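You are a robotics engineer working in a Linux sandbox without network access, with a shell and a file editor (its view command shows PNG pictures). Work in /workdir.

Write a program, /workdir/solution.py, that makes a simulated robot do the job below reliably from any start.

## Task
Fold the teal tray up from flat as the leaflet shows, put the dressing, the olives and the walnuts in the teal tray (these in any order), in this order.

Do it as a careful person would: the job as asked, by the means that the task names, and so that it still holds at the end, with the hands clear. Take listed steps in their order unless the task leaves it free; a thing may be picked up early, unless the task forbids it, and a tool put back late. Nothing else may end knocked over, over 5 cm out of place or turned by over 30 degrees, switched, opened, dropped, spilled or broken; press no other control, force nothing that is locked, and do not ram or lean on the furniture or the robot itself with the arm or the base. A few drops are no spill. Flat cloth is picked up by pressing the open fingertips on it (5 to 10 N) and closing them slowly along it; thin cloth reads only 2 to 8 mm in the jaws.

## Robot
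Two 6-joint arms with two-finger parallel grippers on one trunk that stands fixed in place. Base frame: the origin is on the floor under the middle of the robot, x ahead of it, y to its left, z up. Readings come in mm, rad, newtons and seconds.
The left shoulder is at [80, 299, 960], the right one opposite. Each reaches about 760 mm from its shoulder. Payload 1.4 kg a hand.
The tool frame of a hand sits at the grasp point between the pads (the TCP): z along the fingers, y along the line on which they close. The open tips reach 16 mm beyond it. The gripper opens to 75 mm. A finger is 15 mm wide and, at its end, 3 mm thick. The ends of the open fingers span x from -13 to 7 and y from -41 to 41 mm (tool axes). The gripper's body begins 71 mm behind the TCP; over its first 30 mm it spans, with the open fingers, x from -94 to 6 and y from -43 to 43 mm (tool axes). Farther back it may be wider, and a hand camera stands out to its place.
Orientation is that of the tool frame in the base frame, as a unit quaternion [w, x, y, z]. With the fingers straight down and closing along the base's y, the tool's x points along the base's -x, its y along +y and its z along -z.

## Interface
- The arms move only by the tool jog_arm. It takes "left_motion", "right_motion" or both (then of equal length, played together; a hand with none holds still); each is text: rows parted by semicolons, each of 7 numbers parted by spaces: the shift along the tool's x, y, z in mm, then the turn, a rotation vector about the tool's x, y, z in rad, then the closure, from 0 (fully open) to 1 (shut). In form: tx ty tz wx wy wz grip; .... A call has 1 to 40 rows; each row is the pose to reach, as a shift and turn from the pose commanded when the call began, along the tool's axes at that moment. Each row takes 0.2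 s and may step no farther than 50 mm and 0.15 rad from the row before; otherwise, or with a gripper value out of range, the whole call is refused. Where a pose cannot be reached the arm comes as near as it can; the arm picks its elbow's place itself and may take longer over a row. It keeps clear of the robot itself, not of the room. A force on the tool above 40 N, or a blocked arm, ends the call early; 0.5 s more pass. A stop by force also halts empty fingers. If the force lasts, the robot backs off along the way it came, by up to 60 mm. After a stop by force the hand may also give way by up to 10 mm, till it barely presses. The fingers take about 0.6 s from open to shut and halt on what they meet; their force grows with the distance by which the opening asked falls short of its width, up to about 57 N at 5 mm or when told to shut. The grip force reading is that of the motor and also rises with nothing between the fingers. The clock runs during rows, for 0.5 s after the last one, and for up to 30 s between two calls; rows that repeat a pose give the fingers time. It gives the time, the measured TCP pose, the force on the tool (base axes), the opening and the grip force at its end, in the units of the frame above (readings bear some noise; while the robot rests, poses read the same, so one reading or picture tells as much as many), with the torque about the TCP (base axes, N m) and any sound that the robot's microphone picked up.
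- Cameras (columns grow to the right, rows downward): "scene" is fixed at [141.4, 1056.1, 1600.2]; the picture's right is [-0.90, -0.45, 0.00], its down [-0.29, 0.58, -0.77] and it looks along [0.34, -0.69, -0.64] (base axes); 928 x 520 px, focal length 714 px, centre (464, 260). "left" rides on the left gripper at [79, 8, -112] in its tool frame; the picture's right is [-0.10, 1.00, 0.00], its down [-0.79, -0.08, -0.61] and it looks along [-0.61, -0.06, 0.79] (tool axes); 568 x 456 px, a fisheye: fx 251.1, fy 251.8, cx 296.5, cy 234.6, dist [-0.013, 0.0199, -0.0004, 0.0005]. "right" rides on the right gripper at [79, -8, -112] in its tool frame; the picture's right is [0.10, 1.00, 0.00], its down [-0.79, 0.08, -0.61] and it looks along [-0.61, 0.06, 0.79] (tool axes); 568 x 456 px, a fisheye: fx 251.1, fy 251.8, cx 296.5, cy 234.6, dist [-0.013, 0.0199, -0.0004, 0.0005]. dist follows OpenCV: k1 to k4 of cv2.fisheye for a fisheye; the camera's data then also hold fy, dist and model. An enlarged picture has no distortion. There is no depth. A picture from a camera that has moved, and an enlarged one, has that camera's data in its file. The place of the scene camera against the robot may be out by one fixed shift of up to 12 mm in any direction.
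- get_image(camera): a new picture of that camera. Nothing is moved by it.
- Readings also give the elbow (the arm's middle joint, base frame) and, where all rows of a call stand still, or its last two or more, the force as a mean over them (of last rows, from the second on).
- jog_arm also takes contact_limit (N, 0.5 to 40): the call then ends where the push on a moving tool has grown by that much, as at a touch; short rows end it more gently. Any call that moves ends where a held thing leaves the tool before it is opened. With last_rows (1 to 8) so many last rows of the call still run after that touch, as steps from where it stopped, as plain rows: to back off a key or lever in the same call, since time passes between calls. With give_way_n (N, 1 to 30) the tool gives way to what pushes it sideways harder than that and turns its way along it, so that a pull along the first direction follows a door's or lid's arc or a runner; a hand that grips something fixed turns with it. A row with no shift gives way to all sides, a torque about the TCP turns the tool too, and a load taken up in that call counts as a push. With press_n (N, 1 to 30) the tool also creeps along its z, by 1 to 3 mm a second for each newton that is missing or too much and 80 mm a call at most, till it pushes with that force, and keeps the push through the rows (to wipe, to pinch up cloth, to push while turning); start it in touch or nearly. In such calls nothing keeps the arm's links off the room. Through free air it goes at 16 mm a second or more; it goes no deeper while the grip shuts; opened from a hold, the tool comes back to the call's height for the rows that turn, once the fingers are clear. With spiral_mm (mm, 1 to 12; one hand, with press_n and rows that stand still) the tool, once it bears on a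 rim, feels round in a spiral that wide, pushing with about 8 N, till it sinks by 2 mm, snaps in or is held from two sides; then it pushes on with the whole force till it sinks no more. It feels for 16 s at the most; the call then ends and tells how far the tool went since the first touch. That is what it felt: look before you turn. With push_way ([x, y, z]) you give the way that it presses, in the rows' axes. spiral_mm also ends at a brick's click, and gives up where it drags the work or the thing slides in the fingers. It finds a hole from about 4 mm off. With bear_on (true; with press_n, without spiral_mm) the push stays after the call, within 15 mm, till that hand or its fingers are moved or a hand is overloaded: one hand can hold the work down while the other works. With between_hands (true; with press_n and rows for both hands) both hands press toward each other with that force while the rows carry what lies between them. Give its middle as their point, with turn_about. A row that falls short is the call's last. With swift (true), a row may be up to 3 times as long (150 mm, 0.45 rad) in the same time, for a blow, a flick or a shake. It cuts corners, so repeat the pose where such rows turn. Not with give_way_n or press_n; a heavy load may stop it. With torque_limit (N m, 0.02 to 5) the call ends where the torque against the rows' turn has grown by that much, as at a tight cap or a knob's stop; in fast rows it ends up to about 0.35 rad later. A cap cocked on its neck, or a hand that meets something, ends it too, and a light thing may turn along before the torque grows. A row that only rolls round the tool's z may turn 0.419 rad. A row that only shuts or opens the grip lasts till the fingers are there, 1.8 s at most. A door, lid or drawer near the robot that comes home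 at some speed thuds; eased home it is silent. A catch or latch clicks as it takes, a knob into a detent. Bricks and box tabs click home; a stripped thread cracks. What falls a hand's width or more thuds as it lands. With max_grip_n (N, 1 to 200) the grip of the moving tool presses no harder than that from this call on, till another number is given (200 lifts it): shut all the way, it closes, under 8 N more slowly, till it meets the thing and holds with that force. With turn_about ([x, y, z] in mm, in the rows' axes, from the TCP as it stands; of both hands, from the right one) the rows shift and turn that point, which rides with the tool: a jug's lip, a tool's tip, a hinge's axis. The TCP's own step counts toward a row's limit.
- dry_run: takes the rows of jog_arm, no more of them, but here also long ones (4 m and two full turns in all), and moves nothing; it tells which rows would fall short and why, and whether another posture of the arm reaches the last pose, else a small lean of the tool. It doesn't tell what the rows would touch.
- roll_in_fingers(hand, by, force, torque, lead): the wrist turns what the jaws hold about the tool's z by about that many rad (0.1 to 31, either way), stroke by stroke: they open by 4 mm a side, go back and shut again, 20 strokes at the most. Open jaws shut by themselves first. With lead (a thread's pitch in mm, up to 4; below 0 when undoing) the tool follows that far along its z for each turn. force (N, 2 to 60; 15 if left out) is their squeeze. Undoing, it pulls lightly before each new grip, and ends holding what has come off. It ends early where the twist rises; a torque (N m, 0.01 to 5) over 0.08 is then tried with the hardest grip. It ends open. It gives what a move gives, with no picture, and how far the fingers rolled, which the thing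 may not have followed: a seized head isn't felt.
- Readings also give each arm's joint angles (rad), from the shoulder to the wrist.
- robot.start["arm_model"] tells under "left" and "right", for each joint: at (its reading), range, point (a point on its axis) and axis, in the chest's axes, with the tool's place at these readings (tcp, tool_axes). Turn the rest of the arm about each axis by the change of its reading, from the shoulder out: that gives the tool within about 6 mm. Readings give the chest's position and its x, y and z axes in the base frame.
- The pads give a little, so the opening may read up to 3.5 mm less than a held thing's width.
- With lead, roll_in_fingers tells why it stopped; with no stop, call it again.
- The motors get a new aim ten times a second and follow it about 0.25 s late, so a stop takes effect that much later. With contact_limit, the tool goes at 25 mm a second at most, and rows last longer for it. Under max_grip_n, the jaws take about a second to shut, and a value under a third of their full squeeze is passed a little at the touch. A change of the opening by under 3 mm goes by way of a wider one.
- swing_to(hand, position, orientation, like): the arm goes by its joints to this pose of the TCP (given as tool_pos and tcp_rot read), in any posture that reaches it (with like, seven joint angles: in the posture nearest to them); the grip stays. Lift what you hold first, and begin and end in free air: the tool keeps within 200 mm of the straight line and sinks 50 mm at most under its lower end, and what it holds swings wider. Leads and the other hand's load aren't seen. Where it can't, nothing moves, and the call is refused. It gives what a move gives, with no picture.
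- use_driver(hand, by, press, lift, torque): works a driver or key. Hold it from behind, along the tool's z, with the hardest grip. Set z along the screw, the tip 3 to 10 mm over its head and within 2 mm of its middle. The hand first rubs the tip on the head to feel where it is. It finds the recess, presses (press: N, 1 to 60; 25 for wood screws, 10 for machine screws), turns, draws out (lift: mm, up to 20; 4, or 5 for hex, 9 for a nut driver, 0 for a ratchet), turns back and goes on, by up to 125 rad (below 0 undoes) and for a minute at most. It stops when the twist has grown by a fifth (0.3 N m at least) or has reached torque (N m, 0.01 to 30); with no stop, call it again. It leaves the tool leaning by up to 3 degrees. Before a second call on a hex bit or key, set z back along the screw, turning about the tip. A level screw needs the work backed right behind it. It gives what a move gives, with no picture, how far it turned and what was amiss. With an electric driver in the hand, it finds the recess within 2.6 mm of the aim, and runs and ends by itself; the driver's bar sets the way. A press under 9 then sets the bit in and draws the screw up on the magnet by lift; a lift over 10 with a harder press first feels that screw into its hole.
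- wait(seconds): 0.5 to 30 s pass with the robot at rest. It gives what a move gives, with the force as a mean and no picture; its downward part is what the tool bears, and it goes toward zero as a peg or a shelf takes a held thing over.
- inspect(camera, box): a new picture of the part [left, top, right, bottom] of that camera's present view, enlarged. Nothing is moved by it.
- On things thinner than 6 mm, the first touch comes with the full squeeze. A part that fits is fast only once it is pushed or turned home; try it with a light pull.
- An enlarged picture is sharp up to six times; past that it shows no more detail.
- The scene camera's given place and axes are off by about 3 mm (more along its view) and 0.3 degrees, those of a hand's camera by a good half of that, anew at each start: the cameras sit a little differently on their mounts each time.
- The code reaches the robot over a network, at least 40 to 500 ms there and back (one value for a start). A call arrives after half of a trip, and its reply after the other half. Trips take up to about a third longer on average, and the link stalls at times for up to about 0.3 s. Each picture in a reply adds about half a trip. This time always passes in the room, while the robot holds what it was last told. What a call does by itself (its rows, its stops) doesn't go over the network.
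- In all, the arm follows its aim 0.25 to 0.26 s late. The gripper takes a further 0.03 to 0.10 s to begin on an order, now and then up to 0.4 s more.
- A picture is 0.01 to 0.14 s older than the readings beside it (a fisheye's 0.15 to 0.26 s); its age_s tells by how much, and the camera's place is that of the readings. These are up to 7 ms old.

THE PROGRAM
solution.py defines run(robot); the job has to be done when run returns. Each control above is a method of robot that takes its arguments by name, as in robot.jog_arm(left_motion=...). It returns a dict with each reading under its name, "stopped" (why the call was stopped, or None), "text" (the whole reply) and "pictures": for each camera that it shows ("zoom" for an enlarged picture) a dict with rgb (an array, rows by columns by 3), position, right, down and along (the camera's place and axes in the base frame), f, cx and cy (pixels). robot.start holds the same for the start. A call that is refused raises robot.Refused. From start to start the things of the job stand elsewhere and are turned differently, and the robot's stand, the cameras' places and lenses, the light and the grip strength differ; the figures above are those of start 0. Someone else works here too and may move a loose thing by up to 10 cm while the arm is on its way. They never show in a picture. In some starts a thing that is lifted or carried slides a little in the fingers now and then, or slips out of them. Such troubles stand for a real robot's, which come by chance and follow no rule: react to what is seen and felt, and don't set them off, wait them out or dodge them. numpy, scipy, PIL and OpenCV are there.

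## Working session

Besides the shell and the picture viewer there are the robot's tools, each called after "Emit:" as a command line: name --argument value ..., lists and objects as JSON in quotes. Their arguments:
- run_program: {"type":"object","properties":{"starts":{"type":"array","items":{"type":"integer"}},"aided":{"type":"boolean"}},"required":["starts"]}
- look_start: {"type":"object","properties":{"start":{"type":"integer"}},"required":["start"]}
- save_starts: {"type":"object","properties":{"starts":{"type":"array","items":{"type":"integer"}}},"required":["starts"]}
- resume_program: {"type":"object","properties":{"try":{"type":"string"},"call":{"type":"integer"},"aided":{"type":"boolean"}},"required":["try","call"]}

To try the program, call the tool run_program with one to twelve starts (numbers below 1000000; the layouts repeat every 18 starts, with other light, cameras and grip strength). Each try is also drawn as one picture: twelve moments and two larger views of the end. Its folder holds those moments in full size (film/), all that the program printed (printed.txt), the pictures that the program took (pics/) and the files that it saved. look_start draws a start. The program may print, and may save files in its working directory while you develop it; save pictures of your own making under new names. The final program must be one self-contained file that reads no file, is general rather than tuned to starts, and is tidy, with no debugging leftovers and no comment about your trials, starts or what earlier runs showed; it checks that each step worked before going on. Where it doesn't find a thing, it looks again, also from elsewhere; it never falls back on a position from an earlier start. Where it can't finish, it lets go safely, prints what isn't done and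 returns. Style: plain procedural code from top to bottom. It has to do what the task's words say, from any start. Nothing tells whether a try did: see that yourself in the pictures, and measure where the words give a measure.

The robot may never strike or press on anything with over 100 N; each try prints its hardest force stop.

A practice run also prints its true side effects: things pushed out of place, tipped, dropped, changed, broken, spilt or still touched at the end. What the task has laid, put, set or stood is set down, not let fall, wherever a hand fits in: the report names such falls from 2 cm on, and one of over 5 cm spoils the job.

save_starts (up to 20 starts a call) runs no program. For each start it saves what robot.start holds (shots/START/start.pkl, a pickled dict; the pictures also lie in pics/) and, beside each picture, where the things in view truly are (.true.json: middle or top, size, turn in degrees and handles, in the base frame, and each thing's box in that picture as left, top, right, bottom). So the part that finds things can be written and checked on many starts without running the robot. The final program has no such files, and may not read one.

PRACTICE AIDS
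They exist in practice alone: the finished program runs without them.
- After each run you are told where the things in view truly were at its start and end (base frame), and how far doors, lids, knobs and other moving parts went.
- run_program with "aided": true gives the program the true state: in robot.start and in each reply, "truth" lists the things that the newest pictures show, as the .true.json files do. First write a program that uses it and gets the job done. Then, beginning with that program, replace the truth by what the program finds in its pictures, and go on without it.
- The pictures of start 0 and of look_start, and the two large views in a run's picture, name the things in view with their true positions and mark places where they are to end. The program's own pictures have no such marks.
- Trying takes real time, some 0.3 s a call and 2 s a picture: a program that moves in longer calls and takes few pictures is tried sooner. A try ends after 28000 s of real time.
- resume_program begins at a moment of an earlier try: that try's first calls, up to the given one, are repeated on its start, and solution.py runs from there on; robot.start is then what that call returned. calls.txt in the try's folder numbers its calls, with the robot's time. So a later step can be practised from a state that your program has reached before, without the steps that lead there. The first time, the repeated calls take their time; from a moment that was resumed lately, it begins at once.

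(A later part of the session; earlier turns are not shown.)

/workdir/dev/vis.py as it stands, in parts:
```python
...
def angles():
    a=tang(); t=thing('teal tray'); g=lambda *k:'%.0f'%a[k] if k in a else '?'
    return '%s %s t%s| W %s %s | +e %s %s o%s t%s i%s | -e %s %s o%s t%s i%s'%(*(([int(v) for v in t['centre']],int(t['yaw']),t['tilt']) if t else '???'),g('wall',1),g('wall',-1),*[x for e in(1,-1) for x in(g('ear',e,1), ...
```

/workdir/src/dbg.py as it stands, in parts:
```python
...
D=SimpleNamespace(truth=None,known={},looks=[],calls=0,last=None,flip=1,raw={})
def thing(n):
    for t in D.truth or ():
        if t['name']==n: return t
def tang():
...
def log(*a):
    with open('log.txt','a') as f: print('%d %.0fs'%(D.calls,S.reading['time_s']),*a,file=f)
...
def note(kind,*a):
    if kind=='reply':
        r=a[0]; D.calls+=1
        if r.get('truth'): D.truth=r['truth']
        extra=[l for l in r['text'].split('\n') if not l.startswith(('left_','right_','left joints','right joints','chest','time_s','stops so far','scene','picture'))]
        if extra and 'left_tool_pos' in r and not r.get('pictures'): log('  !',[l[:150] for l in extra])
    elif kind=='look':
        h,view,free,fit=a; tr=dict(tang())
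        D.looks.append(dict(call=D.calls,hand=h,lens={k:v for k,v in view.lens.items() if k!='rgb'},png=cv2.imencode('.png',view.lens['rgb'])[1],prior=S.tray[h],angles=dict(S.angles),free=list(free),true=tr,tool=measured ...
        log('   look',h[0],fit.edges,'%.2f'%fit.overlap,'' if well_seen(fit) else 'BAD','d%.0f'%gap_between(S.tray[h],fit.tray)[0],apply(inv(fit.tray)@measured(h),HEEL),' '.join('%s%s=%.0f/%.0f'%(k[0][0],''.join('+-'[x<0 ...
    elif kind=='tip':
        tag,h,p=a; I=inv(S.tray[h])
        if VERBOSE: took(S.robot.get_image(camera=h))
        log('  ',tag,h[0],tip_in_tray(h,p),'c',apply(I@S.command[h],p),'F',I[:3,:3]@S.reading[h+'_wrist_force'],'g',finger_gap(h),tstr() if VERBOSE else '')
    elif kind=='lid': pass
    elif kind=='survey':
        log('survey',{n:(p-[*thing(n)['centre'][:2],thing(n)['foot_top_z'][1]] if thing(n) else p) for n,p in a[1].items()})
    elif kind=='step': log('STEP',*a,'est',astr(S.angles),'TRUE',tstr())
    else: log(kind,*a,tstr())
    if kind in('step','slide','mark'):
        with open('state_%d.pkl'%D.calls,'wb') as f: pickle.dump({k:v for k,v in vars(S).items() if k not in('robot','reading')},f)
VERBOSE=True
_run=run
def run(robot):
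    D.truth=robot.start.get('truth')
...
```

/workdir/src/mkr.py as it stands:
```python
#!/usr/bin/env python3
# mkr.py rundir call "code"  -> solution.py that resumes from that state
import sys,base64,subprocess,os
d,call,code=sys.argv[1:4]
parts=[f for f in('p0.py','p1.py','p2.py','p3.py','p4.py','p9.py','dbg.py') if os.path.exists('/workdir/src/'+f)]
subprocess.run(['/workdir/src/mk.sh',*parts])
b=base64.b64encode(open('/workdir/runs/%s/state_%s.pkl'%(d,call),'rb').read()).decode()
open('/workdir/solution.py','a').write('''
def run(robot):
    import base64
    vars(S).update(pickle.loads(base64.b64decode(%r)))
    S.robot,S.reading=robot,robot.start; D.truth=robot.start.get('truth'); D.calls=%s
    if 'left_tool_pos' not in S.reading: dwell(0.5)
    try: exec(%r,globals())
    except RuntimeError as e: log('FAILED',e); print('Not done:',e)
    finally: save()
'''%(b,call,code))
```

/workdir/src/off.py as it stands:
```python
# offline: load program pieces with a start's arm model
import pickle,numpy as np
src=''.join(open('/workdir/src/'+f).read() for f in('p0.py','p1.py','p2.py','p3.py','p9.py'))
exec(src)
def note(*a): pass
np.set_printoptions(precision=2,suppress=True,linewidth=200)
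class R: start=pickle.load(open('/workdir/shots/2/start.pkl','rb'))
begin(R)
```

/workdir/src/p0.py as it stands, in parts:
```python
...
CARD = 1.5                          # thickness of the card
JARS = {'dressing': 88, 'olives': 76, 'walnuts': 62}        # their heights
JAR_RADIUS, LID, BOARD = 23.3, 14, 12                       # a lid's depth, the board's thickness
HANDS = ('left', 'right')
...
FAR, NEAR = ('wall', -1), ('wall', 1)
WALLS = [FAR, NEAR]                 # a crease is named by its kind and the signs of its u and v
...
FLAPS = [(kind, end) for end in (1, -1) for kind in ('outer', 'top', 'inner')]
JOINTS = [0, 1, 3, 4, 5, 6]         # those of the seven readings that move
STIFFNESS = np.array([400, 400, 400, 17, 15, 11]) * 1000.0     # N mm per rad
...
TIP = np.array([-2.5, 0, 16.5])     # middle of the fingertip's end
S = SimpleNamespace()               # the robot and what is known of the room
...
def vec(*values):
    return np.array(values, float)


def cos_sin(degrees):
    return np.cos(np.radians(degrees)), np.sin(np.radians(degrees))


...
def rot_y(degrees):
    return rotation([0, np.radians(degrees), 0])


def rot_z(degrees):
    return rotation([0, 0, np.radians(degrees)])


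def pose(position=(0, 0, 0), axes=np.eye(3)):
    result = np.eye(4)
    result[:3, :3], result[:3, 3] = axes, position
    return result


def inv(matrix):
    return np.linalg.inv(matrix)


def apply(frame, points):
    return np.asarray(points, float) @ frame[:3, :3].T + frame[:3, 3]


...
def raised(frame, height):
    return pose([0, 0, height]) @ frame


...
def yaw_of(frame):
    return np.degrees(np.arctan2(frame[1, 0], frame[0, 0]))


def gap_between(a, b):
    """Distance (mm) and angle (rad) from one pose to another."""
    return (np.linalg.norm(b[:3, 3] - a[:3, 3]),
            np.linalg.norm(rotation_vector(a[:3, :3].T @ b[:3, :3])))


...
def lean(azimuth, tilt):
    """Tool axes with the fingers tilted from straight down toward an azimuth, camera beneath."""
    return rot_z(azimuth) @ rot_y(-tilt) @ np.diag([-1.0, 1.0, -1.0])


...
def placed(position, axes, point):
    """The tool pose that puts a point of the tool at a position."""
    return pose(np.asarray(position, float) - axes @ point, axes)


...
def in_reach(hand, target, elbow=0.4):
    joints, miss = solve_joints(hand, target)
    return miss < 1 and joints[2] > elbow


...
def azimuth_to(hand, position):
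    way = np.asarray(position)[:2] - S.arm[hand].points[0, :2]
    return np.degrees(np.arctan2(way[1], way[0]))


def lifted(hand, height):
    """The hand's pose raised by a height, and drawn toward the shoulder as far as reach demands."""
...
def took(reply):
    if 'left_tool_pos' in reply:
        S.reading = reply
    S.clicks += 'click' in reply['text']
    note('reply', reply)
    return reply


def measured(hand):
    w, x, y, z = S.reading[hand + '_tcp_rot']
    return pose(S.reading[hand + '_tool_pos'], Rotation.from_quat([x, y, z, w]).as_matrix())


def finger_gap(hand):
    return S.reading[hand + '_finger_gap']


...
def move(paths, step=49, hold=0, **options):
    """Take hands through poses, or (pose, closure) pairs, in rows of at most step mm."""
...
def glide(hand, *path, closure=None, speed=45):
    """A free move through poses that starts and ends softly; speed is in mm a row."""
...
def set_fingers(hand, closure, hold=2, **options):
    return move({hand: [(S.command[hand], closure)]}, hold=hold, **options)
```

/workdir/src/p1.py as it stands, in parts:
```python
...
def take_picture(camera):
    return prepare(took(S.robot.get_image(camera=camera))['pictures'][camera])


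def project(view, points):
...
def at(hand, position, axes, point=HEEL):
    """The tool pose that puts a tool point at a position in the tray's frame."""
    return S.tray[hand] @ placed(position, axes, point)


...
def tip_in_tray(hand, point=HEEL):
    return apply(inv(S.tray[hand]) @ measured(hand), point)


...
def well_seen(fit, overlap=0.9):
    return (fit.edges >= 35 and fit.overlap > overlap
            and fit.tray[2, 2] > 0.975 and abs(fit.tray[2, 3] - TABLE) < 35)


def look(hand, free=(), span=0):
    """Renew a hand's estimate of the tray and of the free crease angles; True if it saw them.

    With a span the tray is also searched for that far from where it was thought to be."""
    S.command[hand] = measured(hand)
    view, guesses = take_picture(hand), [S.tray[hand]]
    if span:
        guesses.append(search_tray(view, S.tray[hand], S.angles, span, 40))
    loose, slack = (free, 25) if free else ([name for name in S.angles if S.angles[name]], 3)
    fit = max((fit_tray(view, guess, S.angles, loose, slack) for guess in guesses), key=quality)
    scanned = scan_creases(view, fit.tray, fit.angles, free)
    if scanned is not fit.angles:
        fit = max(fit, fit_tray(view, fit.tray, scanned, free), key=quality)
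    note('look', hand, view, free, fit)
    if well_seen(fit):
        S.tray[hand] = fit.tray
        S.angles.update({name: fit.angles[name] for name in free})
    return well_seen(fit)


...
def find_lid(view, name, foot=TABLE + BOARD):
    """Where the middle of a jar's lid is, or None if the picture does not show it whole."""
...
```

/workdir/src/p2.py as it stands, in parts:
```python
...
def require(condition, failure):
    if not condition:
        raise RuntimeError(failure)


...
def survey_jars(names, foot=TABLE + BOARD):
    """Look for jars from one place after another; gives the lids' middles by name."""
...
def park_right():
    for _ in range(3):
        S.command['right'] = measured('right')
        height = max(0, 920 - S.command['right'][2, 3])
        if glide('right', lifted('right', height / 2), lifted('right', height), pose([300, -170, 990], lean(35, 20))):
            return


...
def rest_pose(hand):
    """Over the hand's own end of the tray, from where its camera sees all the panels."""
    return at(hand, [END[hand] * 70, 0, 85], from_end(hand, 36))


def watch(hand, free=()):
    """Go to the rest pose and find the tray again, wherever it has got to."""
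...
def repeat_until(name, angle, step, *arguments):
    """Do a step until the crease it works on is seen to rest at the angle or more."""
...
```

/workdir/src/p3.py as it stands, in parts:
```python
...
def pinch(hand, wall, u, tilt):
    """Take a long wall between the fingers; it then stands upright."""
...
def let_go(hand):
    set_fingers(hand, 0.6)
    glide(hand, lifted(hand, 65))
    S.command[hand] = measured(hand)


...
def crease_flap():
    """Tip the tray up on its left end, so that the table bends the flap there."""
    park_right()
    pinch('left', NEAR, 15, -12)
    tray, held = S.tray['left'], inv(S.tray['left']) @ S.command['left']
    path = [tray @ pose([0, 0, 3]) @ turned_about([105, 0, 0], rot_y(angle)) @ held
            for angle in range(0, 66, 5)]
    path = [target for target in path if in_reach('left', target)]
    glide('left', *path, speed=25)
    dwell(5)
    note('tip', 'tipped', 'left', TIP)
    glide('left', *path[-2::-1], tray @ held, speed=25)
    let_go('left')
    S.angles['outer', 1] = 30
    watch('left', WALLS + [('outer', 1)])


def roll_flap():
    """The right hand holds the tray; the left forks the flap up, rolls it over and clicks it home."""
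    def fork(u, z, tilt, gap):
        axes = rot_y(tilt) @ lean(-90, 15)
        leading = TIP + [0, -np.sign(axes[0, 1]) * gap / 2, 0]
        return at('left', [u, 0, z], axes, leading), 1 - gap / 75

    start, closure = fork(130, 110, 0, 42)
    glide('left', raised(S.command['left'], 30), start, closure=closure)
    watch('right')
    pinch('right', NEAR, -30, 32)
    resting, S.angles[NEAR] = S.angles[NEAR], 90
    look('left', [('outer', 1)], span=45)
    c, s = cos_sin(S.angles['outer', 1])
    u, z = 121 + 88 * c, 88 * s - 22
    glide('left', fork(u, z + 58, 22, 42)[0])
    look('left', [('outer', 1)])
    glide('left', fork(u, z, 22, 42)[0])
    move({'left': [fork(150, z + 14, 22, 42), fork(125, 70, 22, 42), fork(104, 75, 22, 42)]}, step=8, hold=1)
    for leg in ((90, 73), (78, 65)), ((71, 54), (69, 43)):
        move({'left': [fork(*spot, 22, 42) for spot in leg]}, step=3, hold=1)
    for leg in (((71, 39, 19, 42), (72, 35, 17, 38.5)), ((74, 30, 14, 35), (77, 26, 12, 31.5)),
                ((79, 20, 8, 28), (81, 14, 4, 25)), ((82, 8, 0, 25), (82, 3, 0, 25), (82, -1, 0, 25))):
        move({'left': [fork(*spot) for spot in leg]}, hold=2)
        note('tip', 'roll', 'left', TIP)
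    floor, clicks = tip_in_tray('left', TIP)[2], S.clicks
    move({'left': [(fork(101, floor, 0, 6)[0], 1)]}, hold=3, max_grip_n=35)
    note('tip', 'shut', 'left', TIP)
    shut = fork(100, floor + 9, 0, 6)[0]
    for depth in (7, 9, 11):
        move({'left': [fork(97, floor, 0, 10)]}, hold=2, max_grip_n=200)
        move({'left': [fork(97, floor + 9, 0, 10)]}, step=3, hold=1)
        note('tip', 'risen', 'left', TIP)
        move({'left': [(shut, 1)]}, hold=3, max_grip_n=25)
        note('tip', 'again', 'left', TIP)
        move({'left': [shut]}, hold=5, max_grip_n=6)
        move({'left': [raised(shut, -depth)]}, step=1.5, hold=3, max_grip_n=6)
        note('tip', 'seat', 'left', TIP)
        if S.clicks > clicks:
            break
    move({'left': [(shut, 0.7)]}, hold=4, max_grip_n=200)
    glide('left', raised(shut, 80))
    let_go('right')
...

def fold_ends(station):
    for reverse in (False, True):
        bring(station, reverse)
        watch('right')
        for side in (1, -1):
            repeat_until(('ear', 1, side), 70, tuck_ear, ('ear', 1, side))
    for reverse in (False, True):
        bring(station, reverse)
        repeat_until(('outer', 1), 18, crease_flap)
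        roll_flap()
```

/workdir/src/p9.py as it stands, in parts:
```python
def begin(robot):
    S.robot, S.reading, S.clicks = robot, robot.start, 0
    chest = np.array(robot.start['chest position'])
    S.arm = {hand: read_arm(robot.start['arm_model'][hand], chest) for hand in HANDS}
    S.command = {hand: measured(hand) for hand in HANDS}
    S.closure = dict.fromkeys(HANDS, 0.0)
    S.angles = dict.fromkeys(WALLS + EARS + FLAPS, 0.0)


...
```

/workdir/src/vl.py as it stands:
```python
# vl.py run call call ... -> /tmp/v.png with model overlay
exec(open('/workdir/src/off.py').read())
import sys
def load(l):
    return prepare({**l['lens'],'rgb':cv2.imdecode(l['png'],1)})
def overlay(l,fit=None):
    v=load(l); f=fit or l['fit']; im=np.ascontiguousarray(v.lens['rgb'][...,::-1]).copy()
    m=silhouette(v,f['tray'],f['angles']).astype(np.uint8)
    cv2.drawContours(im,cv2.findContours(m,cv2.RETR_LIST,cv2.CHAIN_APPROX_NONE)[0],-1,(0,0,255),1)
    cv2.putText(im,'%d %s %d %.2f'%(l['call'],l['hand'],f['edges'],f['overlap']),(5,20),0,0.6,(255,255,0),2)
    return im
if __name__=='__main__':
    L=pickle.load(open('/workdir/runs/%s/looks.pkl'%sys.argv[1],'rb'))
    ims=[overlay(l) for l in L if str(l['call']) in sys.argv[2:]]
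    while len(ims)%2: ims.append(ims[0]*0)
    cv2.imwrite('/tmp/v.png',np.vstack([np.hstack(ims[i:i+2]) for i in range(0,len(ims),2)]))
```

```bash
cd /workdir/src; python3 - <<'E'
p=open('p3.py').read()
a=p.index("def roll_flap"); b=p.index("def fold_ends")
p=p[:a]+'''def fork(u, z, tilt, gap):
    """The left hand astride the flap, the tip of its inner finger at (u, z)."""
    axes = rot_y(tilt) @ lean(-90, 15)
    inner = TIP + [0, -np.sign(axes[0, 1]) * gap / 2, 0]
    return at('left', [u, 0, z], axes, inner), 1 - gap / 75


def curl_flap():
    """Push the flap upright, over the ears and down inside, till it lies between the fingers."""
    look('left', [OUTER], span=45)
    c, s = cos_sin(S.angles[OUTER])
    if S.angles['top', 1]:
        gap, (u, z), way = 34, (152, 25), ((111, 28), (109, 48), (80, 46))
    else:
        gap, (u, z) = 42, (121 + 88 * c, 88 * s - 22)
        way = (150, z + 14), (125, 70), (104, 75), (90, 73), (78, 65), (71, 54), (69, 43), (71, 39)
    above, closure = fork(u, z + 58, 22, gap)
    glide('left', above, closure=closure)
    look('left', [OUTER])
    glide('left', fork(u, z, 22, gap)[0])
    move({'left': [fork(*spot, 22, gap) for spot in way]}, step=4, hold=1)
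    for spot in (73, 33, 16, 36), (77, 26, 12, 31.5), (79, 20, 8, 28), (81, 14, 4, 25):
        move({'left': [fork(*spot)]}, step=4, hold=1)
    note('tip', 'roll', 'left', TIP)


def latch_flap():
    """Squeeze the curled flap low down, then stroke its tab into the slot; True once it clicks."""
    clicks = S.clicks
    for z in (0, -4, -8):
        move({'left': [fork(82, z, 0, 25)]}, step=5, hold=2)
        floor = tip_in_tray('left', TIP)[2]
        move({'left': [(fork(101, floor, 0, 6)[0], 1)]}, hold=3, max_grip_n=35)
        note('tip', 'shut', 'left', TIP)
        if finger_gap('left') < 8:
            break
    for attempt in range(4):
        if S.clicks > clicks:
            break
        if attempt:
            for z in (floor, floor + 18):
                move({'left': [fork(96, z, 0, 11)]}, step=3, hold=2, max_grip_n=200)
            move({'left': [(fork(100, floor + 18, 0, 6)[0], 1)]}, hold=3, max_grip_n=25)
            note('tip', 'again', 'left', TIP)
        set_fingers('left', 1, hold=5, max_grip_n=6)
        move({'left': [fork(100, floor - 8, 0, 6)[0]]}, step=2, hold=3, max_grip_n=6)
        note('tip', 'seat', 'left', TIP)
    move({'left': [(fork(100, floor + 2, 0, 6)[0], 0.7)]}, hold=4, max_grip_n=200)
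    return S.clicks > clicks


def roll_flap():
    """The right hand holds the tray while the left makes the flap into a double end wall."""
    start, closure = fork(130, 110, 0, 42)
    glide('left', lifted('left', 30), start, closure=closure)
    watch('right')
    pinch('right', NEAR, -30, 32)
    resting, S.angles[NEAR] = S.angles[NEAR], 90
    curl_flap()
    latched = latch_flap()
    glide('left', lifted('left', 90))
    let_go('right')
    glide('right', raised(rest_pose('right'), 10))
    S.angles[NEAR] = resting
    S.angles[OUTER], S.angles['top', 1], S.angles['inner', 1] = (90, 90, 90) if latched else (52, 56, 50)
    watch('left', WALLS + [OUTER])


'''+p[b:]
p=p.replace("""        repeat_until(('outer', 1), 18, crease_flap)
        roll_flap()""","""        repeat_until(OUTER, 18, crease_flap)
        repeat_until(OUTER, 78, roll_flap)""")
p=p.replace("S.angles['outer', 1] = 30","S.angles[OUTER] = 30").replace("[('outer', 1)]","[OUTER]")
open('p3.py','w').write(p)
p=open('p0.py').read()
p=p.replace("JOINTS = [","OUTER = ('outer', 1)                # the first crease of the flap on the left\nGRASP = 20                          # how far under its top a jar is held\nJOINTS = [")
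open('p0.py','w').write(p)
p=open('p1.py').read()
p=p.replace("""    if well_seen(fit):
        S.tray[hand] = fit.tray
        S.angles.update({name: fit.angles[name] for name in free})
    return well_seen(fit)""","""    if not well_seen(fit, S.least_overlap):
        return False
    S.tray[hand] = fit.tray
    S.angles.update({name: fit.angles[name] for name in free})
    return True""")
open('p1.py','w').write(p)
p=open('p9.py').read()
p=p.replace("    S.closure =","    S.least_overlap = 0.9\n    S.closure =")
p=p.replace("""    except RuntimeError""","""        fill_tray(jars)
    except RuntimeError""")
open('p9.py','w').write(p)
E
cat > p4.py <<'E'
# ------------------------------------------------------------------ the jars

def over_spot(name, u, height, tilt):
    """The right hand's pose when the jar it holds is at a height over its spot in the tray."""
    return at('right', [u, 0, CARD + JARS[name] - GRASP + height], lean(-10, tilt), vec(0, 0, 3))


def jar_tilt(name, lid, u):
    """The least tilt at which the right hand can both take a jar and set it in the tray."""
    for tilt in range(24, 60, 3):
        taking = pose(lid - [0, 0, GRASP], lean(azimuth_to('right', lid), tilt))
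        if all(in_reach('right', target) for target in (taking, raised(taking, 50), over_spot(name, u, 70, tilt))):
            break
    return tilt


def take_jar(name, lids, u):
    """Home in on a jar by eye and grip it; gives the hand's tilt, or None if it holds nothing."""
    for back, up in ((70, 110), (55, 50)):
        for _ in range(4):
            lid = lids[name]
            tilt, azimuth = jar_tilt(name, lid, u), azimuth_to('right', lid)
            hover = pose(lid + [*-back * vec(*cos_sin(azimuth)), up - GRASP], lean(azimuth, tilt))
            glide('right', lifted('right', max(0, hover[2, 3] - S.command['right'][2, 3])), hover, closure=0.04)
            S.command['right'] = measured('right')
            view = take_picture('right')
            seen = find_lid(view, name, lid[2] - JARS[name])
            note('jar', name, view, lid, seen)
            if seen is None:
                return None
            lids[name] = seen
            if np.linalg.norm(seen - lid) < up / 3:
                break
    glide('right', placed(lids[name] - [0, 0, GRASP], lean(azimuth, tilt), vec(0, 0, -3)), speed=25)
    set_fingers('right', 1, hold=5, max_grip_n=40)
    note('grip', name)
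    if holding_jar():
        return tilt
    set_fingers('right', 0.04, hold=3)
    return None


def holding_jar():
    return 38 < finger_gap('right') < 54


def set_jar_in(name, lids, u, tilt):
    """Carry the held jar to its spot and lower it till the tray bears it; False if it was lost."""
    start, goal = lids[name], apply(S.tray['right'], [u, 0, 0])
    way = np.linspace(start[:2], goal[:2], 30)
    clear = max([60] + [BOARD + JARS[other] + 18 for other, lid in lids.items()
                        if other != name and np.linalg.norm(way - lid[:2], axis=1).min() < 80])
    glide('right', lifted('right', clear - BOARD), speed=30)
    glide('right', over_spot(name, u - 25, clear, tilt), speed=35)
    for height in (60, 50):
        if not holding_jar():
            return False
        require(look('right', span=150), 'the tray was lost from sight')
        glide('right', over_spot(name, u, height, tilt), speed=30)
    glide('right', over_spot(name, u, 12, tilt), speed=20)
    note('grip', name)
    down = S.command['right'][:3, :3].T @ [0, 0, -1]
    move({'right': [S.command['right']]}, hold=10, press_n=4, push_way=down.round(3).tolist())
    note('grip', name)
    S.command['right'] = measured('right')
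    set_fingers('right', 0.18, hold=3)
    glide('right', lifted('right', 45), lifted('right', 100), speed=30)
    note('grip', name)
    return True


def fill_tray(lids):
    """Stand the jars in the tray, the nearest first and from the far end on."""
    glide('left', lifted('left', 60), pose([280, 400, 980], lean(0, 10)))
    S.least_overlap = 0.6
    for u in (60, 0, -60):
        name = min(lids, key=lambda name: np.linalg.norm(lids[name][:2] - S.arm['right'].points[0, :2]))
        note('mark', name)
        for _ in range(5):
            tilt = take_jar(name, lids, u)
            if tilt and set_jar_in(name, lids, u, tilt):
                break
            lids.update(survey_jars([name]))
        else:
            raise RuntimeError('the %s could not be put in the tray' % name)
        del lids[name]
    park_right()


E
python3 - <<'E'
p=open('/workdir/src/dbg.py').read()
p=p.replace("    elif kind=='lid': pass\n","""    elif kind=='lid': pass
    elif kind=='jar':
        n,view,lid,seen=a; t=thing(n); tp=np.r_[t['centre'][:2],t['foot_top_z'][1]] if t else None
        D.looks.append(dict(call=D.calls,hand='jar',name=n,lens={k:v for k,v in view.lens.items() if k!='rgb'},png=cv2.imencode('.png',view.lens['rgb'])[1],lid=lid,seen=seen,true=tp,thing=t))
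        log('   jar',n,'true',tp,'seen-prior',None if seen is None else seen-lid,'seen-true',None if seen is None or tp is None else seen-tp)
    elif kind=='grip':
        if VERBOSE: took(S.robot.get_image(camera='right'))
        t=thing(a[0]); tang()
        log('  grip',a[0],'tcp',measured('right')[:3,3],'c',S.command['right'][:3,3],'F',np.array(S.reading['right_wrist_force']),'g',finger_gap('right'),t and (t['centre'],t.get('tilt'),apply(inv(D.B),t['centre'])))
""")
p=p.replace("'' if well_seen(fit) else 'BAD'","'' if well_seen(fit,S.least_overlap) else 'BAD'")
open('/workdir/src/dbg.py','w').write(p)
p=open('/workdir/src/mkr.py').read()
p=p.replace("    vars(S).update(","    S.least_overlap=0.9; vars(S).update(")
open('/workdir/src/mkr.py','w').write(p)
p=open('/workdir/src/off.py').read()
p=p.replace("'p3.py',","'p3.py','p4.py',")
open('/workdir/src/off.py','w').write(p)
E
./mkr.py 062_start2 463 "
lids={n:vec(*p,TABLE+BOARD+JARS[n])+[8,18,-3] for n,p in dict(dressing=(659,-130),olives=(667,-209),walnuts=(675,-289)).items()}
fill_tray(lids)
"; sed -n 1,3p ../runs/062_start2/calls.txt; tail -2 ../runs/062_start2/calls.txt
```

```text
1 0.1 s get_image
2 4.0 s jog_arm
3 4.0 s get_image
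462 711.9 s jog_arm
463 711.9 s get_image
```

Emit:
resume_program --try "062_start2" --call 463 --aided true

```text
start 2: the program ran to its end; ended at 801 s after 53 calls; force stops 0; side effects: topping dressing is still touched; picture: runs/063_start2/film.png
truly, at the start (base frame, mm): teal tray middle [413.0, 118.0, 741.0], turned -82.0 degrees; dressing middle [659.0, -130.0, 796.0], turned -46.0 degrees; teal tray inside top [417.0, 118.0, 742.0], turned -82.0 degrees; olives middle [667.0, -209.0, 790.0], turned -38.0 degrees; walnuts middle [675.0, -289.0, 783.0], turned -30.0 degrees; teal tray front wall middle [347.0, 109.0, 741.0], turned to -0.0 degrees (shut 90.0, open 0.0); teal tray left front ear middle [332.0, 230.0, 741.0], turned to 0.0 degrees (shut 90.0, open 0.0); teal tray right front ear middle [365.0, -12.0, 741.0], turned to 0.0 degrees (shut 90.0, open 0.0); teal tray left outer wall middle [396.0, 244.0, 741.0], turned to 0.0 degrees (shut 90.0, open 0.0); teal tray right outer wall middle [431.0, -8.0, 741.0], turned to 0.0 degrees (shut 90.0, open 0.0); teal tray left wall top middle [393.0, 267.0, 741.0], turned to -0.0 degrees (shut 90.0, open 0.0); teal tray right wall top middle [434.0, -31.0, 741.0], turned to -0.0 degrees (shut 90.0, open 0.0); teal tray back wall middle [480.0, 127.0, 741.0], turned to -0.0 degrees (shut 90.0, open 0.0); teal tray left inner wall middle [390.0, 289.0, 741.0], turned to -0.0 degrees (shut 90.0, open 0.0); teal tray right inner wall middle [437.0, -53.0, 741.0], turned to -0.0 degrees (shut 90.0, open 0.0); teal tray left back ear middle [461.0, 248.0, 741.0], turned to 0.0 degrees (shut 90.0, open 0.0)
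truly, at the end (base frame, mm): teal tray middle [374.0, 151.0, 741.0], turned -104.0 degrees; dressing middle [352.0, 47.0, 846.0], turned 6.0 degrees; teal tray inside top [378.0, 150.0, 742.0], turned -104.0 degrees; olives middle [382.0, 164.0, 842.0], turned 23.0 degrees; walnuts middle [379.0, 167.0, 773.0], turned 38.0 degrees; teal tray right wall top middle [349.0, 50.0, 783.0], turned to 86.7 degrees (shut 90.0, open 0.0); teal tray right inner wall middle [350.0, 53.0, 763.0], turned to 92.2 degrees (shut 90.0, open 0.0); teal tray right outer wall middle [348.0, 48.0, 762.0], turned to 89.3 degrees (shut 90.0, open 0.0); teal tray right back ear middle [375.0, 43.0, 761.0], turned to 89.3 degrees (shut 90.0, open 0.0); teal tray right front ear middle [323.0, 57.0, 760.0], turned to 89.3 degrees (shut 90.0, open 0.0); teal tray back wall middle [419.0, 139.0, 762.0], turned to 88.8 degrees (shut 90.0, open 0.0); teal tray front wall middle [330.0, 162.0, 762.0], turned to 89.8 degrees (shut 90.0, open 0.0); teal tray left wall top middle [400.0, 251.0, 783.0], turned to 87.0 degrees (shut 90.0, open 0.0); teal tray left inner wall middle [399.0, 248.0, 763.0], turned to 92.0 degrees (shut 90.0, open 0.0); teal tray left outer wall middle [400.0, 253.0, 762.0], turned to 89.3 degrees (shut 90.0, open 0.0); teal tray left front ear middle [374.0, 258.0, 760.0], turned to 89.3 degrees (shut 90.0, open 0.0)
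truly, parts that move: teal tray front wall turns from 90 (shut) to 0 (open) degrees: -0 at the start, -0 to 91.8 on the way, 89.8 at the end; teal tray left front ear turns from 90 (shut) to 0 (open) degrees: 0 at the start, 0 to 96.9 on the way, 89.3 at the end; teal tray right front ear turns from 90 (shut) to 0 (open) degrees: 0 at the start, 0 to 91.9 on the way, 89.3 at the end; teal tray left outer wall turns from 90 (shut) to 0 (open) degrees: 0 at the start, 0 to 90.7 on the way, 89.3 at the end; teal tray right outer wall turns from 90 (shut) to 0 (open) degrees: 0 at the start, 0 to 90.7 on the way, 89.3 at the end; teal tray left wall top turns from 90 (shut) to 0 (open) degrees: -0 at the start, -0 to 102.2 on the way, 87 at the end; teal tray right wall top turns from 90 (shut) to 0 (open) degrees: -0 at the start, -0 to 103.2 on the way, 86.7 at the end; teal tray back wall turns from 90 (shut) to 0 (open) degrees: -0 at the start, -0 to 91.3 on the way, 88.8 at the end
Not done: the tray was lost from sight
```

```bash
cd /workdir; cut -c1-250 runs/063_start2/log.txt
```

```text
465 718s mark walnuts (374 150 y76 t0) W 89 90 |? 89 o89 t87 i92 |89 89 o89 t87 i92
468 724s    jar walnuts true [ 675. -289.  814.] seen-prior [  5. -19.   6.] seen-true [13. -1.  3.]
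470 726s    jar walnuts true [ 675. -289.  814.] seen-prior [-6. -0.  2.] seen-true [ 7. -1.  4.]
473 730s   grip walnuts tcp [ 684. -290.  794.] c [ 684. -290.  796.] F [-0.  2.  0.] g 46.6 ([675.0, -287.0, 783.0], 0, array([-351., -398.,   43.]))
476 739s    look r 105 0.98  d10 [ 34.   8. 150.] 
478 742s    look r 52 0.97  d41 [104.  -1.  92.] 
481 746s   grip walnuts tcp [379. 183. 811.] c [380. 180. 810.] F [ 1. -1.  0.] g 46.6 ([378.0, 166.0, 795.0], 1, array([16., -0., 55.]))
483 748s   grip walnuts tcp [379. 183. 788.] c [380. 180. 810.] F [-2. -4.  5.] g 46.6 ([378.0, 167.0, 773.0], 1, array([16., -0., 33.]))
486 752s   grip walnuts tcp [379. 184. 882.] c [379. 183. 888.] F [-0.  0. -0.] g 61.4 ([379.0, 167.0, 773.0], 0, array([17., -1., 33.]))
486 752s mark olives (374 151 y76 t0) W 89 90 |89 89 o89 t87 i92 |89 89 o89 t87 i92
488 757s    jar olives true [ 667. -209.  828.] seen-prior [ -1. -16.   8.] seen-true [7. 2. 5.]
490 758s    jar olives true [ 667. -209.  828.] seen-prior [ 0. -1. -1.] seen-true [7. 1. 4.]
493 763s   grip olives tcp [ 676. -206.  808.] c [ 676. -208.  810.] F [3. 0. 1.] g 46.7 ([666.0, -208.0, 790.0], 0, array([-278., -370.,   50.]))
496 771s    look r 143 0.78  d42 [-61.  -6. 161.] 
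498 773s    look r 77 0.83  d4 [ 10.   2. 105.] 
501 777s   grip olives tcp [389. 192. 863.] c [373. 157. 823.] F [-0. -2. 16.] g 46.7 ([388.0, 180.0, 844.0], 10, array([ 32.,  -7., 104.]))
503 780s   grip olives tcp [383. 178. 864.] c [373. 157. 823.] F [-1. -1.  4.] g 46.7 ([382.0, 164.0, 842.0], 0, array([ 15.,  -5., 102.]))
506 784s   grip olives tcp [378. 170. 949.] c [383. 178. 964.] F [-1. -3. -0.] g 61.6 ([382.0, 164.0, 842.0], 0, array([ 15.,  -5., 102.]))
506 784s mark dressing (374 151 y76 t0) W 89 90 |89 89 o89 t87 i92 |89 89 o89 t87 i92
508 788s    jar dressing true [ 659. -130.  840.] seen-prior [  4. -12.   5.] seen-true [12.  6.  2.]
510 789s    jar dressing true [ 659. -130.  840.] seen-prior [-2. -2.  4.] seen-true [10.  5.  6.]
513 794s   grip dressing tcp [ 671. -126.  821.] c [ 671. -125.  824.] F [-4. -1.  0.] g 45.4 ([656.0, -129.0, 796.0], 1, array([-203., -341.,   56.]))
516 801s    look r 78 0.46 BAD d5 [-85.  -7. 108.] 
516 801s FAILED the tray was lost from sight
```

```bash
cd /workdir/src; python3 - <<'E'
p=open('vl.py').read()
p=p.replace("    v=load(l); f=fit or l['fit'];","""    if l['hand']=='jar':
        v=load(l); im=np.ascontiguousarray(v.lens['rgb'][...,::-1]).copy()
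        if l['seen'] is not None:
            rim=np.c_[JAR_RADIUS*np.stack(cos_sin(np.arange(0,360,10)),1),np.zeros(36)]
            cv2.polylines(im,[project(v,l['seen']+rim).round().astype(np.int32)],True,(0,255,0),1)
        cv2.putText(im,'%d %s'%(l['call'],l['name']),(5,20),0,0.6,(255,255,0),2)
        return im
    v=load(l); f=fit or l['fit'];""")
p=p.replace("while len(ims)%2:","n=2 if len(ims)<5 else 3\n    while len(ims)%n:").replace("ims[i:i+2]","ims[i:i+n]").replace("len(ims),2)","len(ims),n)")
open('vl.py','w').write(p)
E
python3 vl.py 063_start2 468 470 476 478 496 498
```

```text
(no output)
```

View /tmp/v.png

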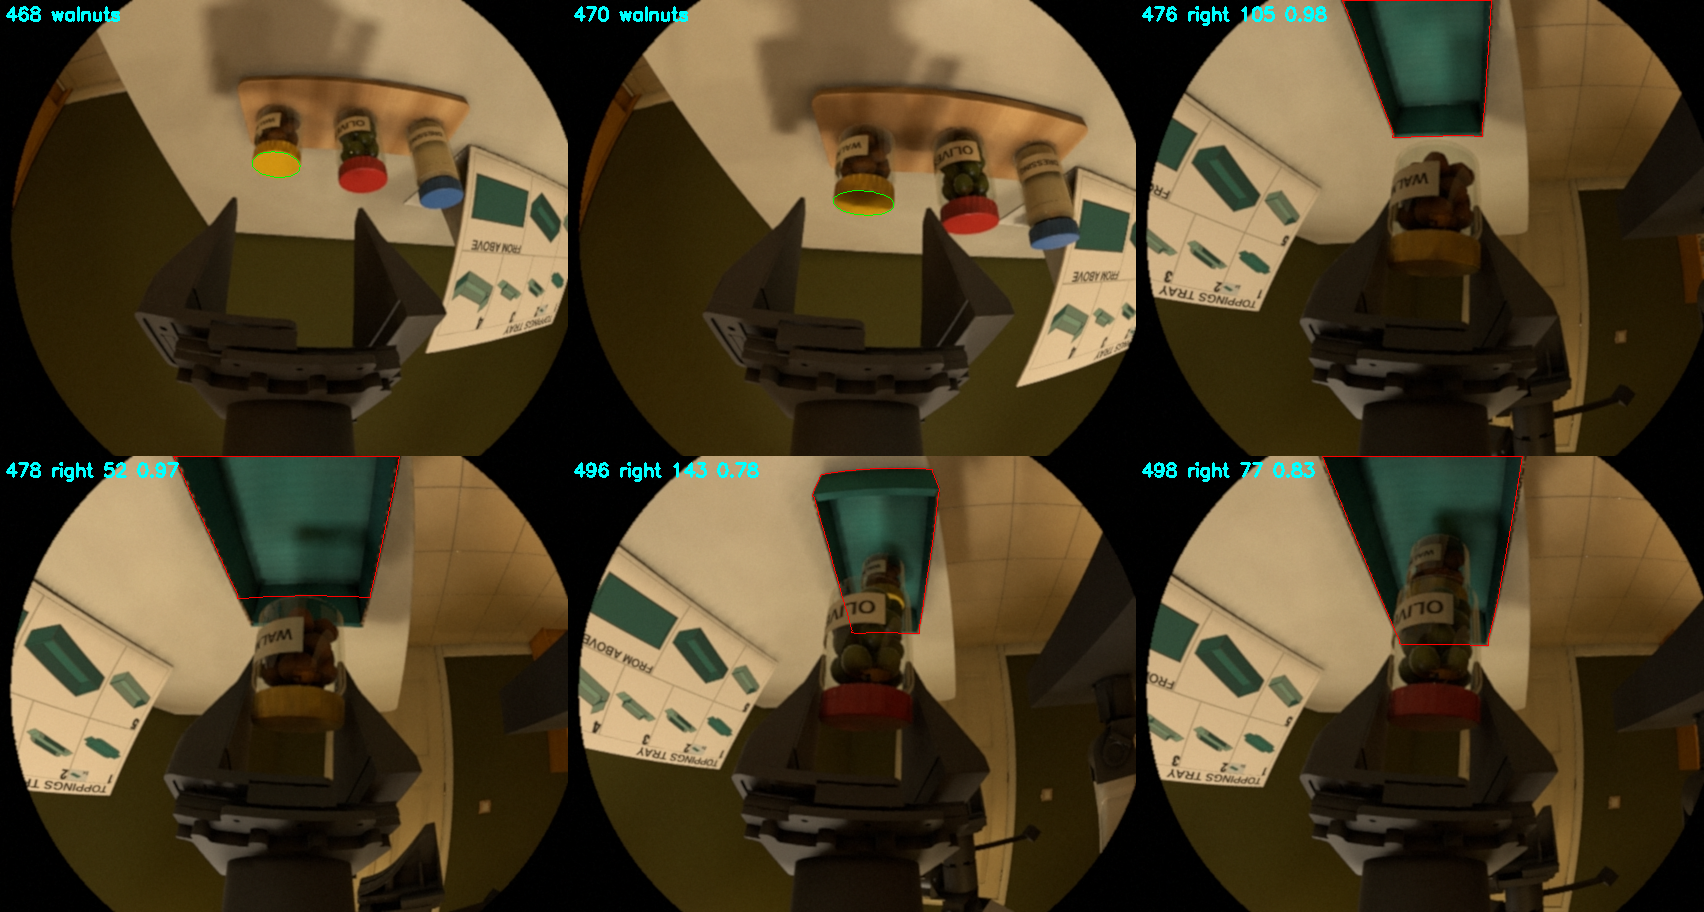

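```bash
cd /workdir/src; cat > t_level.py <<'E'
exec(open('/workdir/src/vl.py').read().split("if __name__")[0])
np.set_printoptions(precision=1,suppress=True,linewidth=200)
E={'left':[],'right':[]}
for run in sys.argv[1:]:
  L=[l for l in pickle.load(open('/workdir/runs/%s/looks.pkl'%run,'rb')) if l['hand']!='jar' and l['fit']['edges']>80 and l['fit']['overlap']>0.9]
  for h in HANDS:
    M=[l for l in L if l['hand']==h]
    for a,b in zip(M,M[1:]):
        if a['B'] is None or gap_between(a['B'],b['B'])[0]>1.1 or gap_between(a['B'],b['B'])[1]>0.02: continue
        Ta,Tb=a['fit']['tray'],b['fit']['tray']; pa,pb=apply(a['tool'],TIP),apply(b['tool'],TIP)
        qa,qb=apply(inv(Ta),pa),apply(inv(Tb),pb)
        if np.linalg.norm(pb-pa)<30: continue
        eA=apply(inv(Ta),pb)-qb
        Rl=rot_z(yaw_of(Ta)); eB=qa+Rl.T@(pb-pa)-qb
        eC=qa+a['B'][:3,:3].T@(pb-pa)-qb
        ang=np.degrees(gap_between(a['tool'],b['tool'])[1])
        E[h].append([ang,np.linalg.norm(pb-pa),*eA,*eB,*eC])
        if ang<25: print(run,h[0],a['call'],b['call'],'ang %.0f'%ang,qb-qa,'tilt %.1f yawerr %.1f'%(np.degrees(np.arccos(Ta[2,2])),(yaw_of(Ta)-yaw_of(a['B'])+90)%180-90),'A',eA,'B',eB,'C',eC)
for h in HANDS:
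    e=np.array(E[h])
    for m in(e[:,0]<25,e[:,0]>=25): print(h,m.sum(),np.sqrt((e[m]**2).mean(0)))
E
python3 t_level.py 060_start2 060_start5 059_start0 058_start17 062_start2 | tail -50
```

```text
059_start0 r 44 46 ang 1 [ 13.  -19.7 -38. ] tilt 2.7 yawerr 4.4 A [-2.3  1.3 -1.2] B [-1.6 -0.4 -0.1] C [-0.1  0.5 -0.1]
058_start17 l 9 11 ang 0 [  2.    0.3 -94.1] tilt 2.1 yawerr -0.6 A [-2.6 -0.2  0. ] B [ 0.8 -0.9  0.1] C [ 0.8 -0.9  0.1]
058_start17 l 19 21 ang 2 [104.7   6.7  14.8] tilt 2.1 yawerr -0.9 A [ 1.4  0.6 -4.7] B [ 0.9  0.6 -0.8] C [ 1.  -1.  -0.8]
058_start17 l 21 23 ang 1 [  5.    1.1 -99.8] tilt 2.2 yawerr -0.6 A [-3.3  1.9  0.2] B [0.6 2.3 0.3] C [0.6 2.2 0.3]
058_start17 l 37 39 ang 23 [  8.6 -36.6   4.6] tilt 2.3 yawerr -0.6 A [0.9 0.5 0.4] B [ 0.8  0.4 -0.1] C [ 0.4  0.3 -0.1]
058_start17 l 39 41 ang 1 [127.7  -4.6   4.7] tilt 2.3 yawerr -0.5 A [-1.2  3.7 -5.8] B [-1.3  3.7 -1.9] C [-1.3  2.5 -1.9]
058_start17 l 41 43 ang 2 [  2.9   5.6 -99.6] tilt 2.5 yawerr -0.5 A [-3.8 -0.2  0.3] B [-0.8  2.9  0.6] C [-0.8  2.9  0.6]
058_start17 l 63 65 ang 21 [137.3  -2.2   6.3] tilt 2.4 yawerr -1.0 A [-1.7  3.5 -4.5] B [-1.8  3.4 -0.7] C [-1.8  0.9 -0.7]
058_start17 l 65 67 ang 1 [  2.8   8.1 -98.6] tilt 2.6 yawerr -1.0 A [-2.1 -2.2  0.2] B [0.2 1.6 0.5] C [0.4 1.6 0.5]
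058_start17 l 67 80 ang 21 [-137.5   -8.2   91.5] tilt 2.5 yawerr -0.8 A [ 3.4 -1.2  4. ] B [ 1.1 -4.7  0.3] C [ 0.9 -2.7  0.3]
058_start17 l 80 82 ang 21 [134.3  -0.    8.8] tilt 2.3 yawerr -0.7 A [-1.3  3.6 -4.5] B [-1.5  3.4 -0.9] C [-1.5  1.9 -0.9]
058_start17 l 82 84 ang 1 [  3.9   7.4 -99.8] tilt 2.6 yawerr -0.4 A [-2.5 -1.7  0.2] B [-0.3  2.1  0.6] C [-0.2  2.1  0.6]
058_start17 l 84 97 ang 20 [-136.7   -4.4   91.6] tilt 2.5 yawerr -0.5 A [ 3.2 -1.5  4.3] B [ 1.  -5.   0.8] C [ 0.9 -3.8  0.8]
058_start17 l 97 99 ang 21 [133.7  -3.8   7.7] tilt 2.4 yawerr -0.5 A [-0.6  3.5 -4.8] B [-0.8  3.4 -1.3] C [-0.8  2.3 -1.3]
058_start17 l 99 101 ang 1 [   2.2    7.5 -101.6] tilt 2.6 yawerr -0.2 A [-3.5 -1.4  0.4] B [-1.3  2.6  0.8] C [-1.2  2.6  0.8]
058_start17 l 101 114 ang 21 [-136.8   -3.4   92.9] tilt 2.6 yawerr -0.5 A [ 4.8 -2.9  4.1] B [ 2.5 -6.5  0.5] C [ 2.4 -5.4  0.5]
058_start17 l 114 116 ang 21 [133.8  -3.    8. ] tilt 2.4 yawerr -0.7 A [-0.9  3.7 -4.8] B [-1.1  3.6 -1.3] C [-1.1  2.  -1.3]
058_start17 l 116 118 ang 0 [  2.7   4.8 -98.9] tilt 2.6 yawerr -0.4 A [-2.5 -1.7  0.5] B [-0.3  2.2  0.7] C [-0.3  2.2  0.7]
058_start17 l 136 138 ang 4 [  1.1   1.2 -41. ] tilt 1.6 yawerr -1.1 A [ 8.3 -1.2 -6. ] B [ 9.5 -0.7 -5.7] C [ 9.5 -0.9 -5.7]
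058_start17 l 157 160 ang 2 [-113.8  -56.7  -53. ] tilt 2.8 yawerr -0.6 A [-2.5 -3.   5.1] B [-1.5 -0.8  0.3] C [-2.1  0.4  0.3]
058_start17 l 160 162 ang 1 [  0.9  -1.4 -33.3] tilt 1.9 yawerr -0.6 A [-1.8 -0.3  0.8] B [-0.8  0.3  0.8] C [-0.9  0.3  0.8]
058_start17 l 181 189 ang 15 [  10.2 -102.7  -36. ] tilt 1.6 yawerr -0.4 A [ 2.2 -1.9  2. ] B [ 3.1 -1.4  0.7] C [ 2.3 -1.5  0.7]
058_start17 l 189 191 ang 1 [  7.1  13.1 -37.4] tilt 2.5 yawerr -0.1 A [-2.   0.3 -1.6] B [-1.2  1.7 -0.9] C [-1.1  1.7 -0.9]
058_start17 l 197 207 ang 16 [-5.9 88.8 75.5] tilt 2.6 yawerr -0.4 A [-0.4  1.4 -3.7] B [-2.3 -1.5 -0.4] C [-1.7 -1.5 -0.4]
058_start17 l 207 212 ang 4 [   1.7 -103.9  -25.6] tilt 2.3 yawerr -1.1 A [ 0.8 -0.3  2.8] B [ 1.4  0.5 -0.5] C [-0.6  0.5 -0.5]
058_start17 l 212 226 ang 3 [ -6.8 101.2  23.2] tilt 2.2 yawerr -0.7 A [-0.8  1.9 -2.3] B [-1.2  1.1  1.1] C [0.1 1.2 1.1]
058_start17 l 226 229 ang 2 [-50.   -6.7 -25. ] tilt 1.9 yawerr -1.3 A [ 4.1 -2.8  1.2] B [ 4.7 -2.3 -0.1] C [ 4.6 -1.3 -0.1]
058_start17 r 25 27 ang 7 [  5.3 -22.4  37.8] tilt 6.9 yawerr 0.1 A [ 3.9  5.1 -7.8] B [ 3.6  8.8 -5.8] C [ 3.6  8.8 -5.8]
058_start17 r 27 29 ang 1 [  5.9  -7.  -98.2] tilt 5.3 yawerr 0.4 A [-1.1  9.8 -2.3] B [ 1.   0.8 -2. ] C [ 1.   0.8 -2. ]
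058_start17 r 49 51 ang 17 [ 16.8 -53.6 117.9] tilt 3.8 yawerr -0.2 A [ 3.7 11.2 -8.3] B [-2.4 15.3 -5.8] C [-2.5 15.3 -5.8]
058_start17 r 51 53 ang 3 [   4.3   21.9 -120.8] tilt 3.1 yawerr 0.5 A [-2.3 -7.1 13.5] B [ 3.4 -8.5 13.6] C [ 3.2 -8.4 13.6]
058_start17 r 69 71 ang 4 [ 13.4   9.  -69.2] tilt 5.3 yawerr -0.3 A [-3.9  4.9  0.7] B [1.7 1.9 1.2] C [1.8 1.8 1.2]
058_start17 r 71 86 ang 5 [-17.3  -3.   75.6] tilt 5.4 yawerr -0.2 A [ 5.  -3.8 -0.1] B [-1.3 -0.5 -1.2] C [-1.3 -0.5 -1.2]
058_start17 r 86 88 ang 5 [ 18.1   0.3 -72.7] tilt 5.3 yawerr 0.1 A [-4.9  5.1  0.1] B [1.  1.9 1.3] C [1.  1.9 1.3]
058_start17 r 88 103 ang 5 [-18.   -2.6  76.3] tilt 5.5 yawerr 0.3 A [ 4.7 -3.  -0.5] B [-1.7  0.2 -1.8] C [-1.7  0.1 -1.8]
058_start17 r 103 105 ang 5 [ 18.    3.5 -79.8] tilt 5.3 yawerr 0.3 A [-5.1  4.8  0.9] B [1.4 1.5 1.9] C [1.4 1.6 1.9]
058_start17 r 105 120 ang 5 [-18.7  -2.9  81.2] tilt 5.4 yawerr 0.4 A [ 5.2 -4.5 -0.9] B [-1.7 -1.3 -2.1] C [-1.6 -1.4 -2.1]
058_start17 r 120 122 ang 5 [ 17.8   3.5 -83.4] tilt 5.3 yawerr 0.1 A [-4.9  5.3  1.2] B [1.9 1.8 2.3] C [1.9 1.8 2.3]
058_start17 r 141 143 ang 18 [  34.7   84.5 -132.8] tilt 5.4 yawerr -0.3 A [-6.7 11.8 -3. ] B [ 5.4  6.7 -3.5] C [ 5.9  6.5 -3.5]
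058_start17 r 163 165 ang 6 [ 22.6  -7.8 -41. ] tilt 6.0 yawerr -0.1 A [-2.6  2.5  0. ] B [1.4 1.2 2.4] C [1.4 1.2 2.4]
058_start17 r 188 210 ang 4 [ -5.  -46.1  54.7] tilt 5.6 yawerr 0.4 A [ 3.5 -1.2 -1.3] B [-1.7  0.  -0.6] C [-1.4 -0.  -0.6]
058_start17 r 210 233 ang 20 [-53.   86.9  -9.4] tilt 5.4 yawerr -0.3 A [-1.   3.5 11.2] B [-0.7  3.5  3.4] C [-0.2  3.7  3.4]
062_start2 l 331 333 ang 21 [ 63.3  -4.4 -38.5] tilt 0.9 yawerr -0.3 A [1.6 0.1 2.3] B [1.2 0.5 1.6] C [1.2 0.2 1.6]
062_start2 l 423 425 ang 19 [ 58.7   0.1 -33.2] tilt 0.7 yawerr 1.4 A [ 4.6 -2.9 -1.7] B [ 5.1 -2.9 -0.9] C [ 5.1 -1.4 -0.9]
062_start2 r 323 325 ang 2 [ 37.3  53.3 -22.3] tilt 2.8 yawerr 2.6 A [3.3 1.9 0.6] B [4.3 1.7 2.2] C [1.7 3.6 2.2]
062_start2 r 417 419 ang 4 [ 47.9  57.1 -22.2] tilt 2.7 yawerr 2.7 A [2.1 0.3 1.5] B [ 3.  -0.1  2.6] C [0.2 2.3 2.6]
left 68 [ 9.5 95.5  2.6  2.3  2.7  2.4  2.1  1.3  2.3  1.6  1.3]
left 27 [50.8 93.8  9.4  2.4  4.1  9.4  2.2  3.4  9.   2.   3.4]
right 39 [ 9.5 92.2  5.6  4.8  4.3  5.2  3.8  3.1  4.3  3.8  3.1]
right 0 [nan nan nan nan nan nan nan nan nan nan nan]/workdir/src/t_level.py:21: RuntimeWarning: Mean of empty slice.
  for m in(e[:,0]<25,e[:,0]>=25): print(h,m.sum(),np.sqrt((e[m]**2).mean(0)))
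numpy/_core/_methods.py:136: RuntimeWarning: invalid value encountered in divide
  ret = um.true_divide(
```

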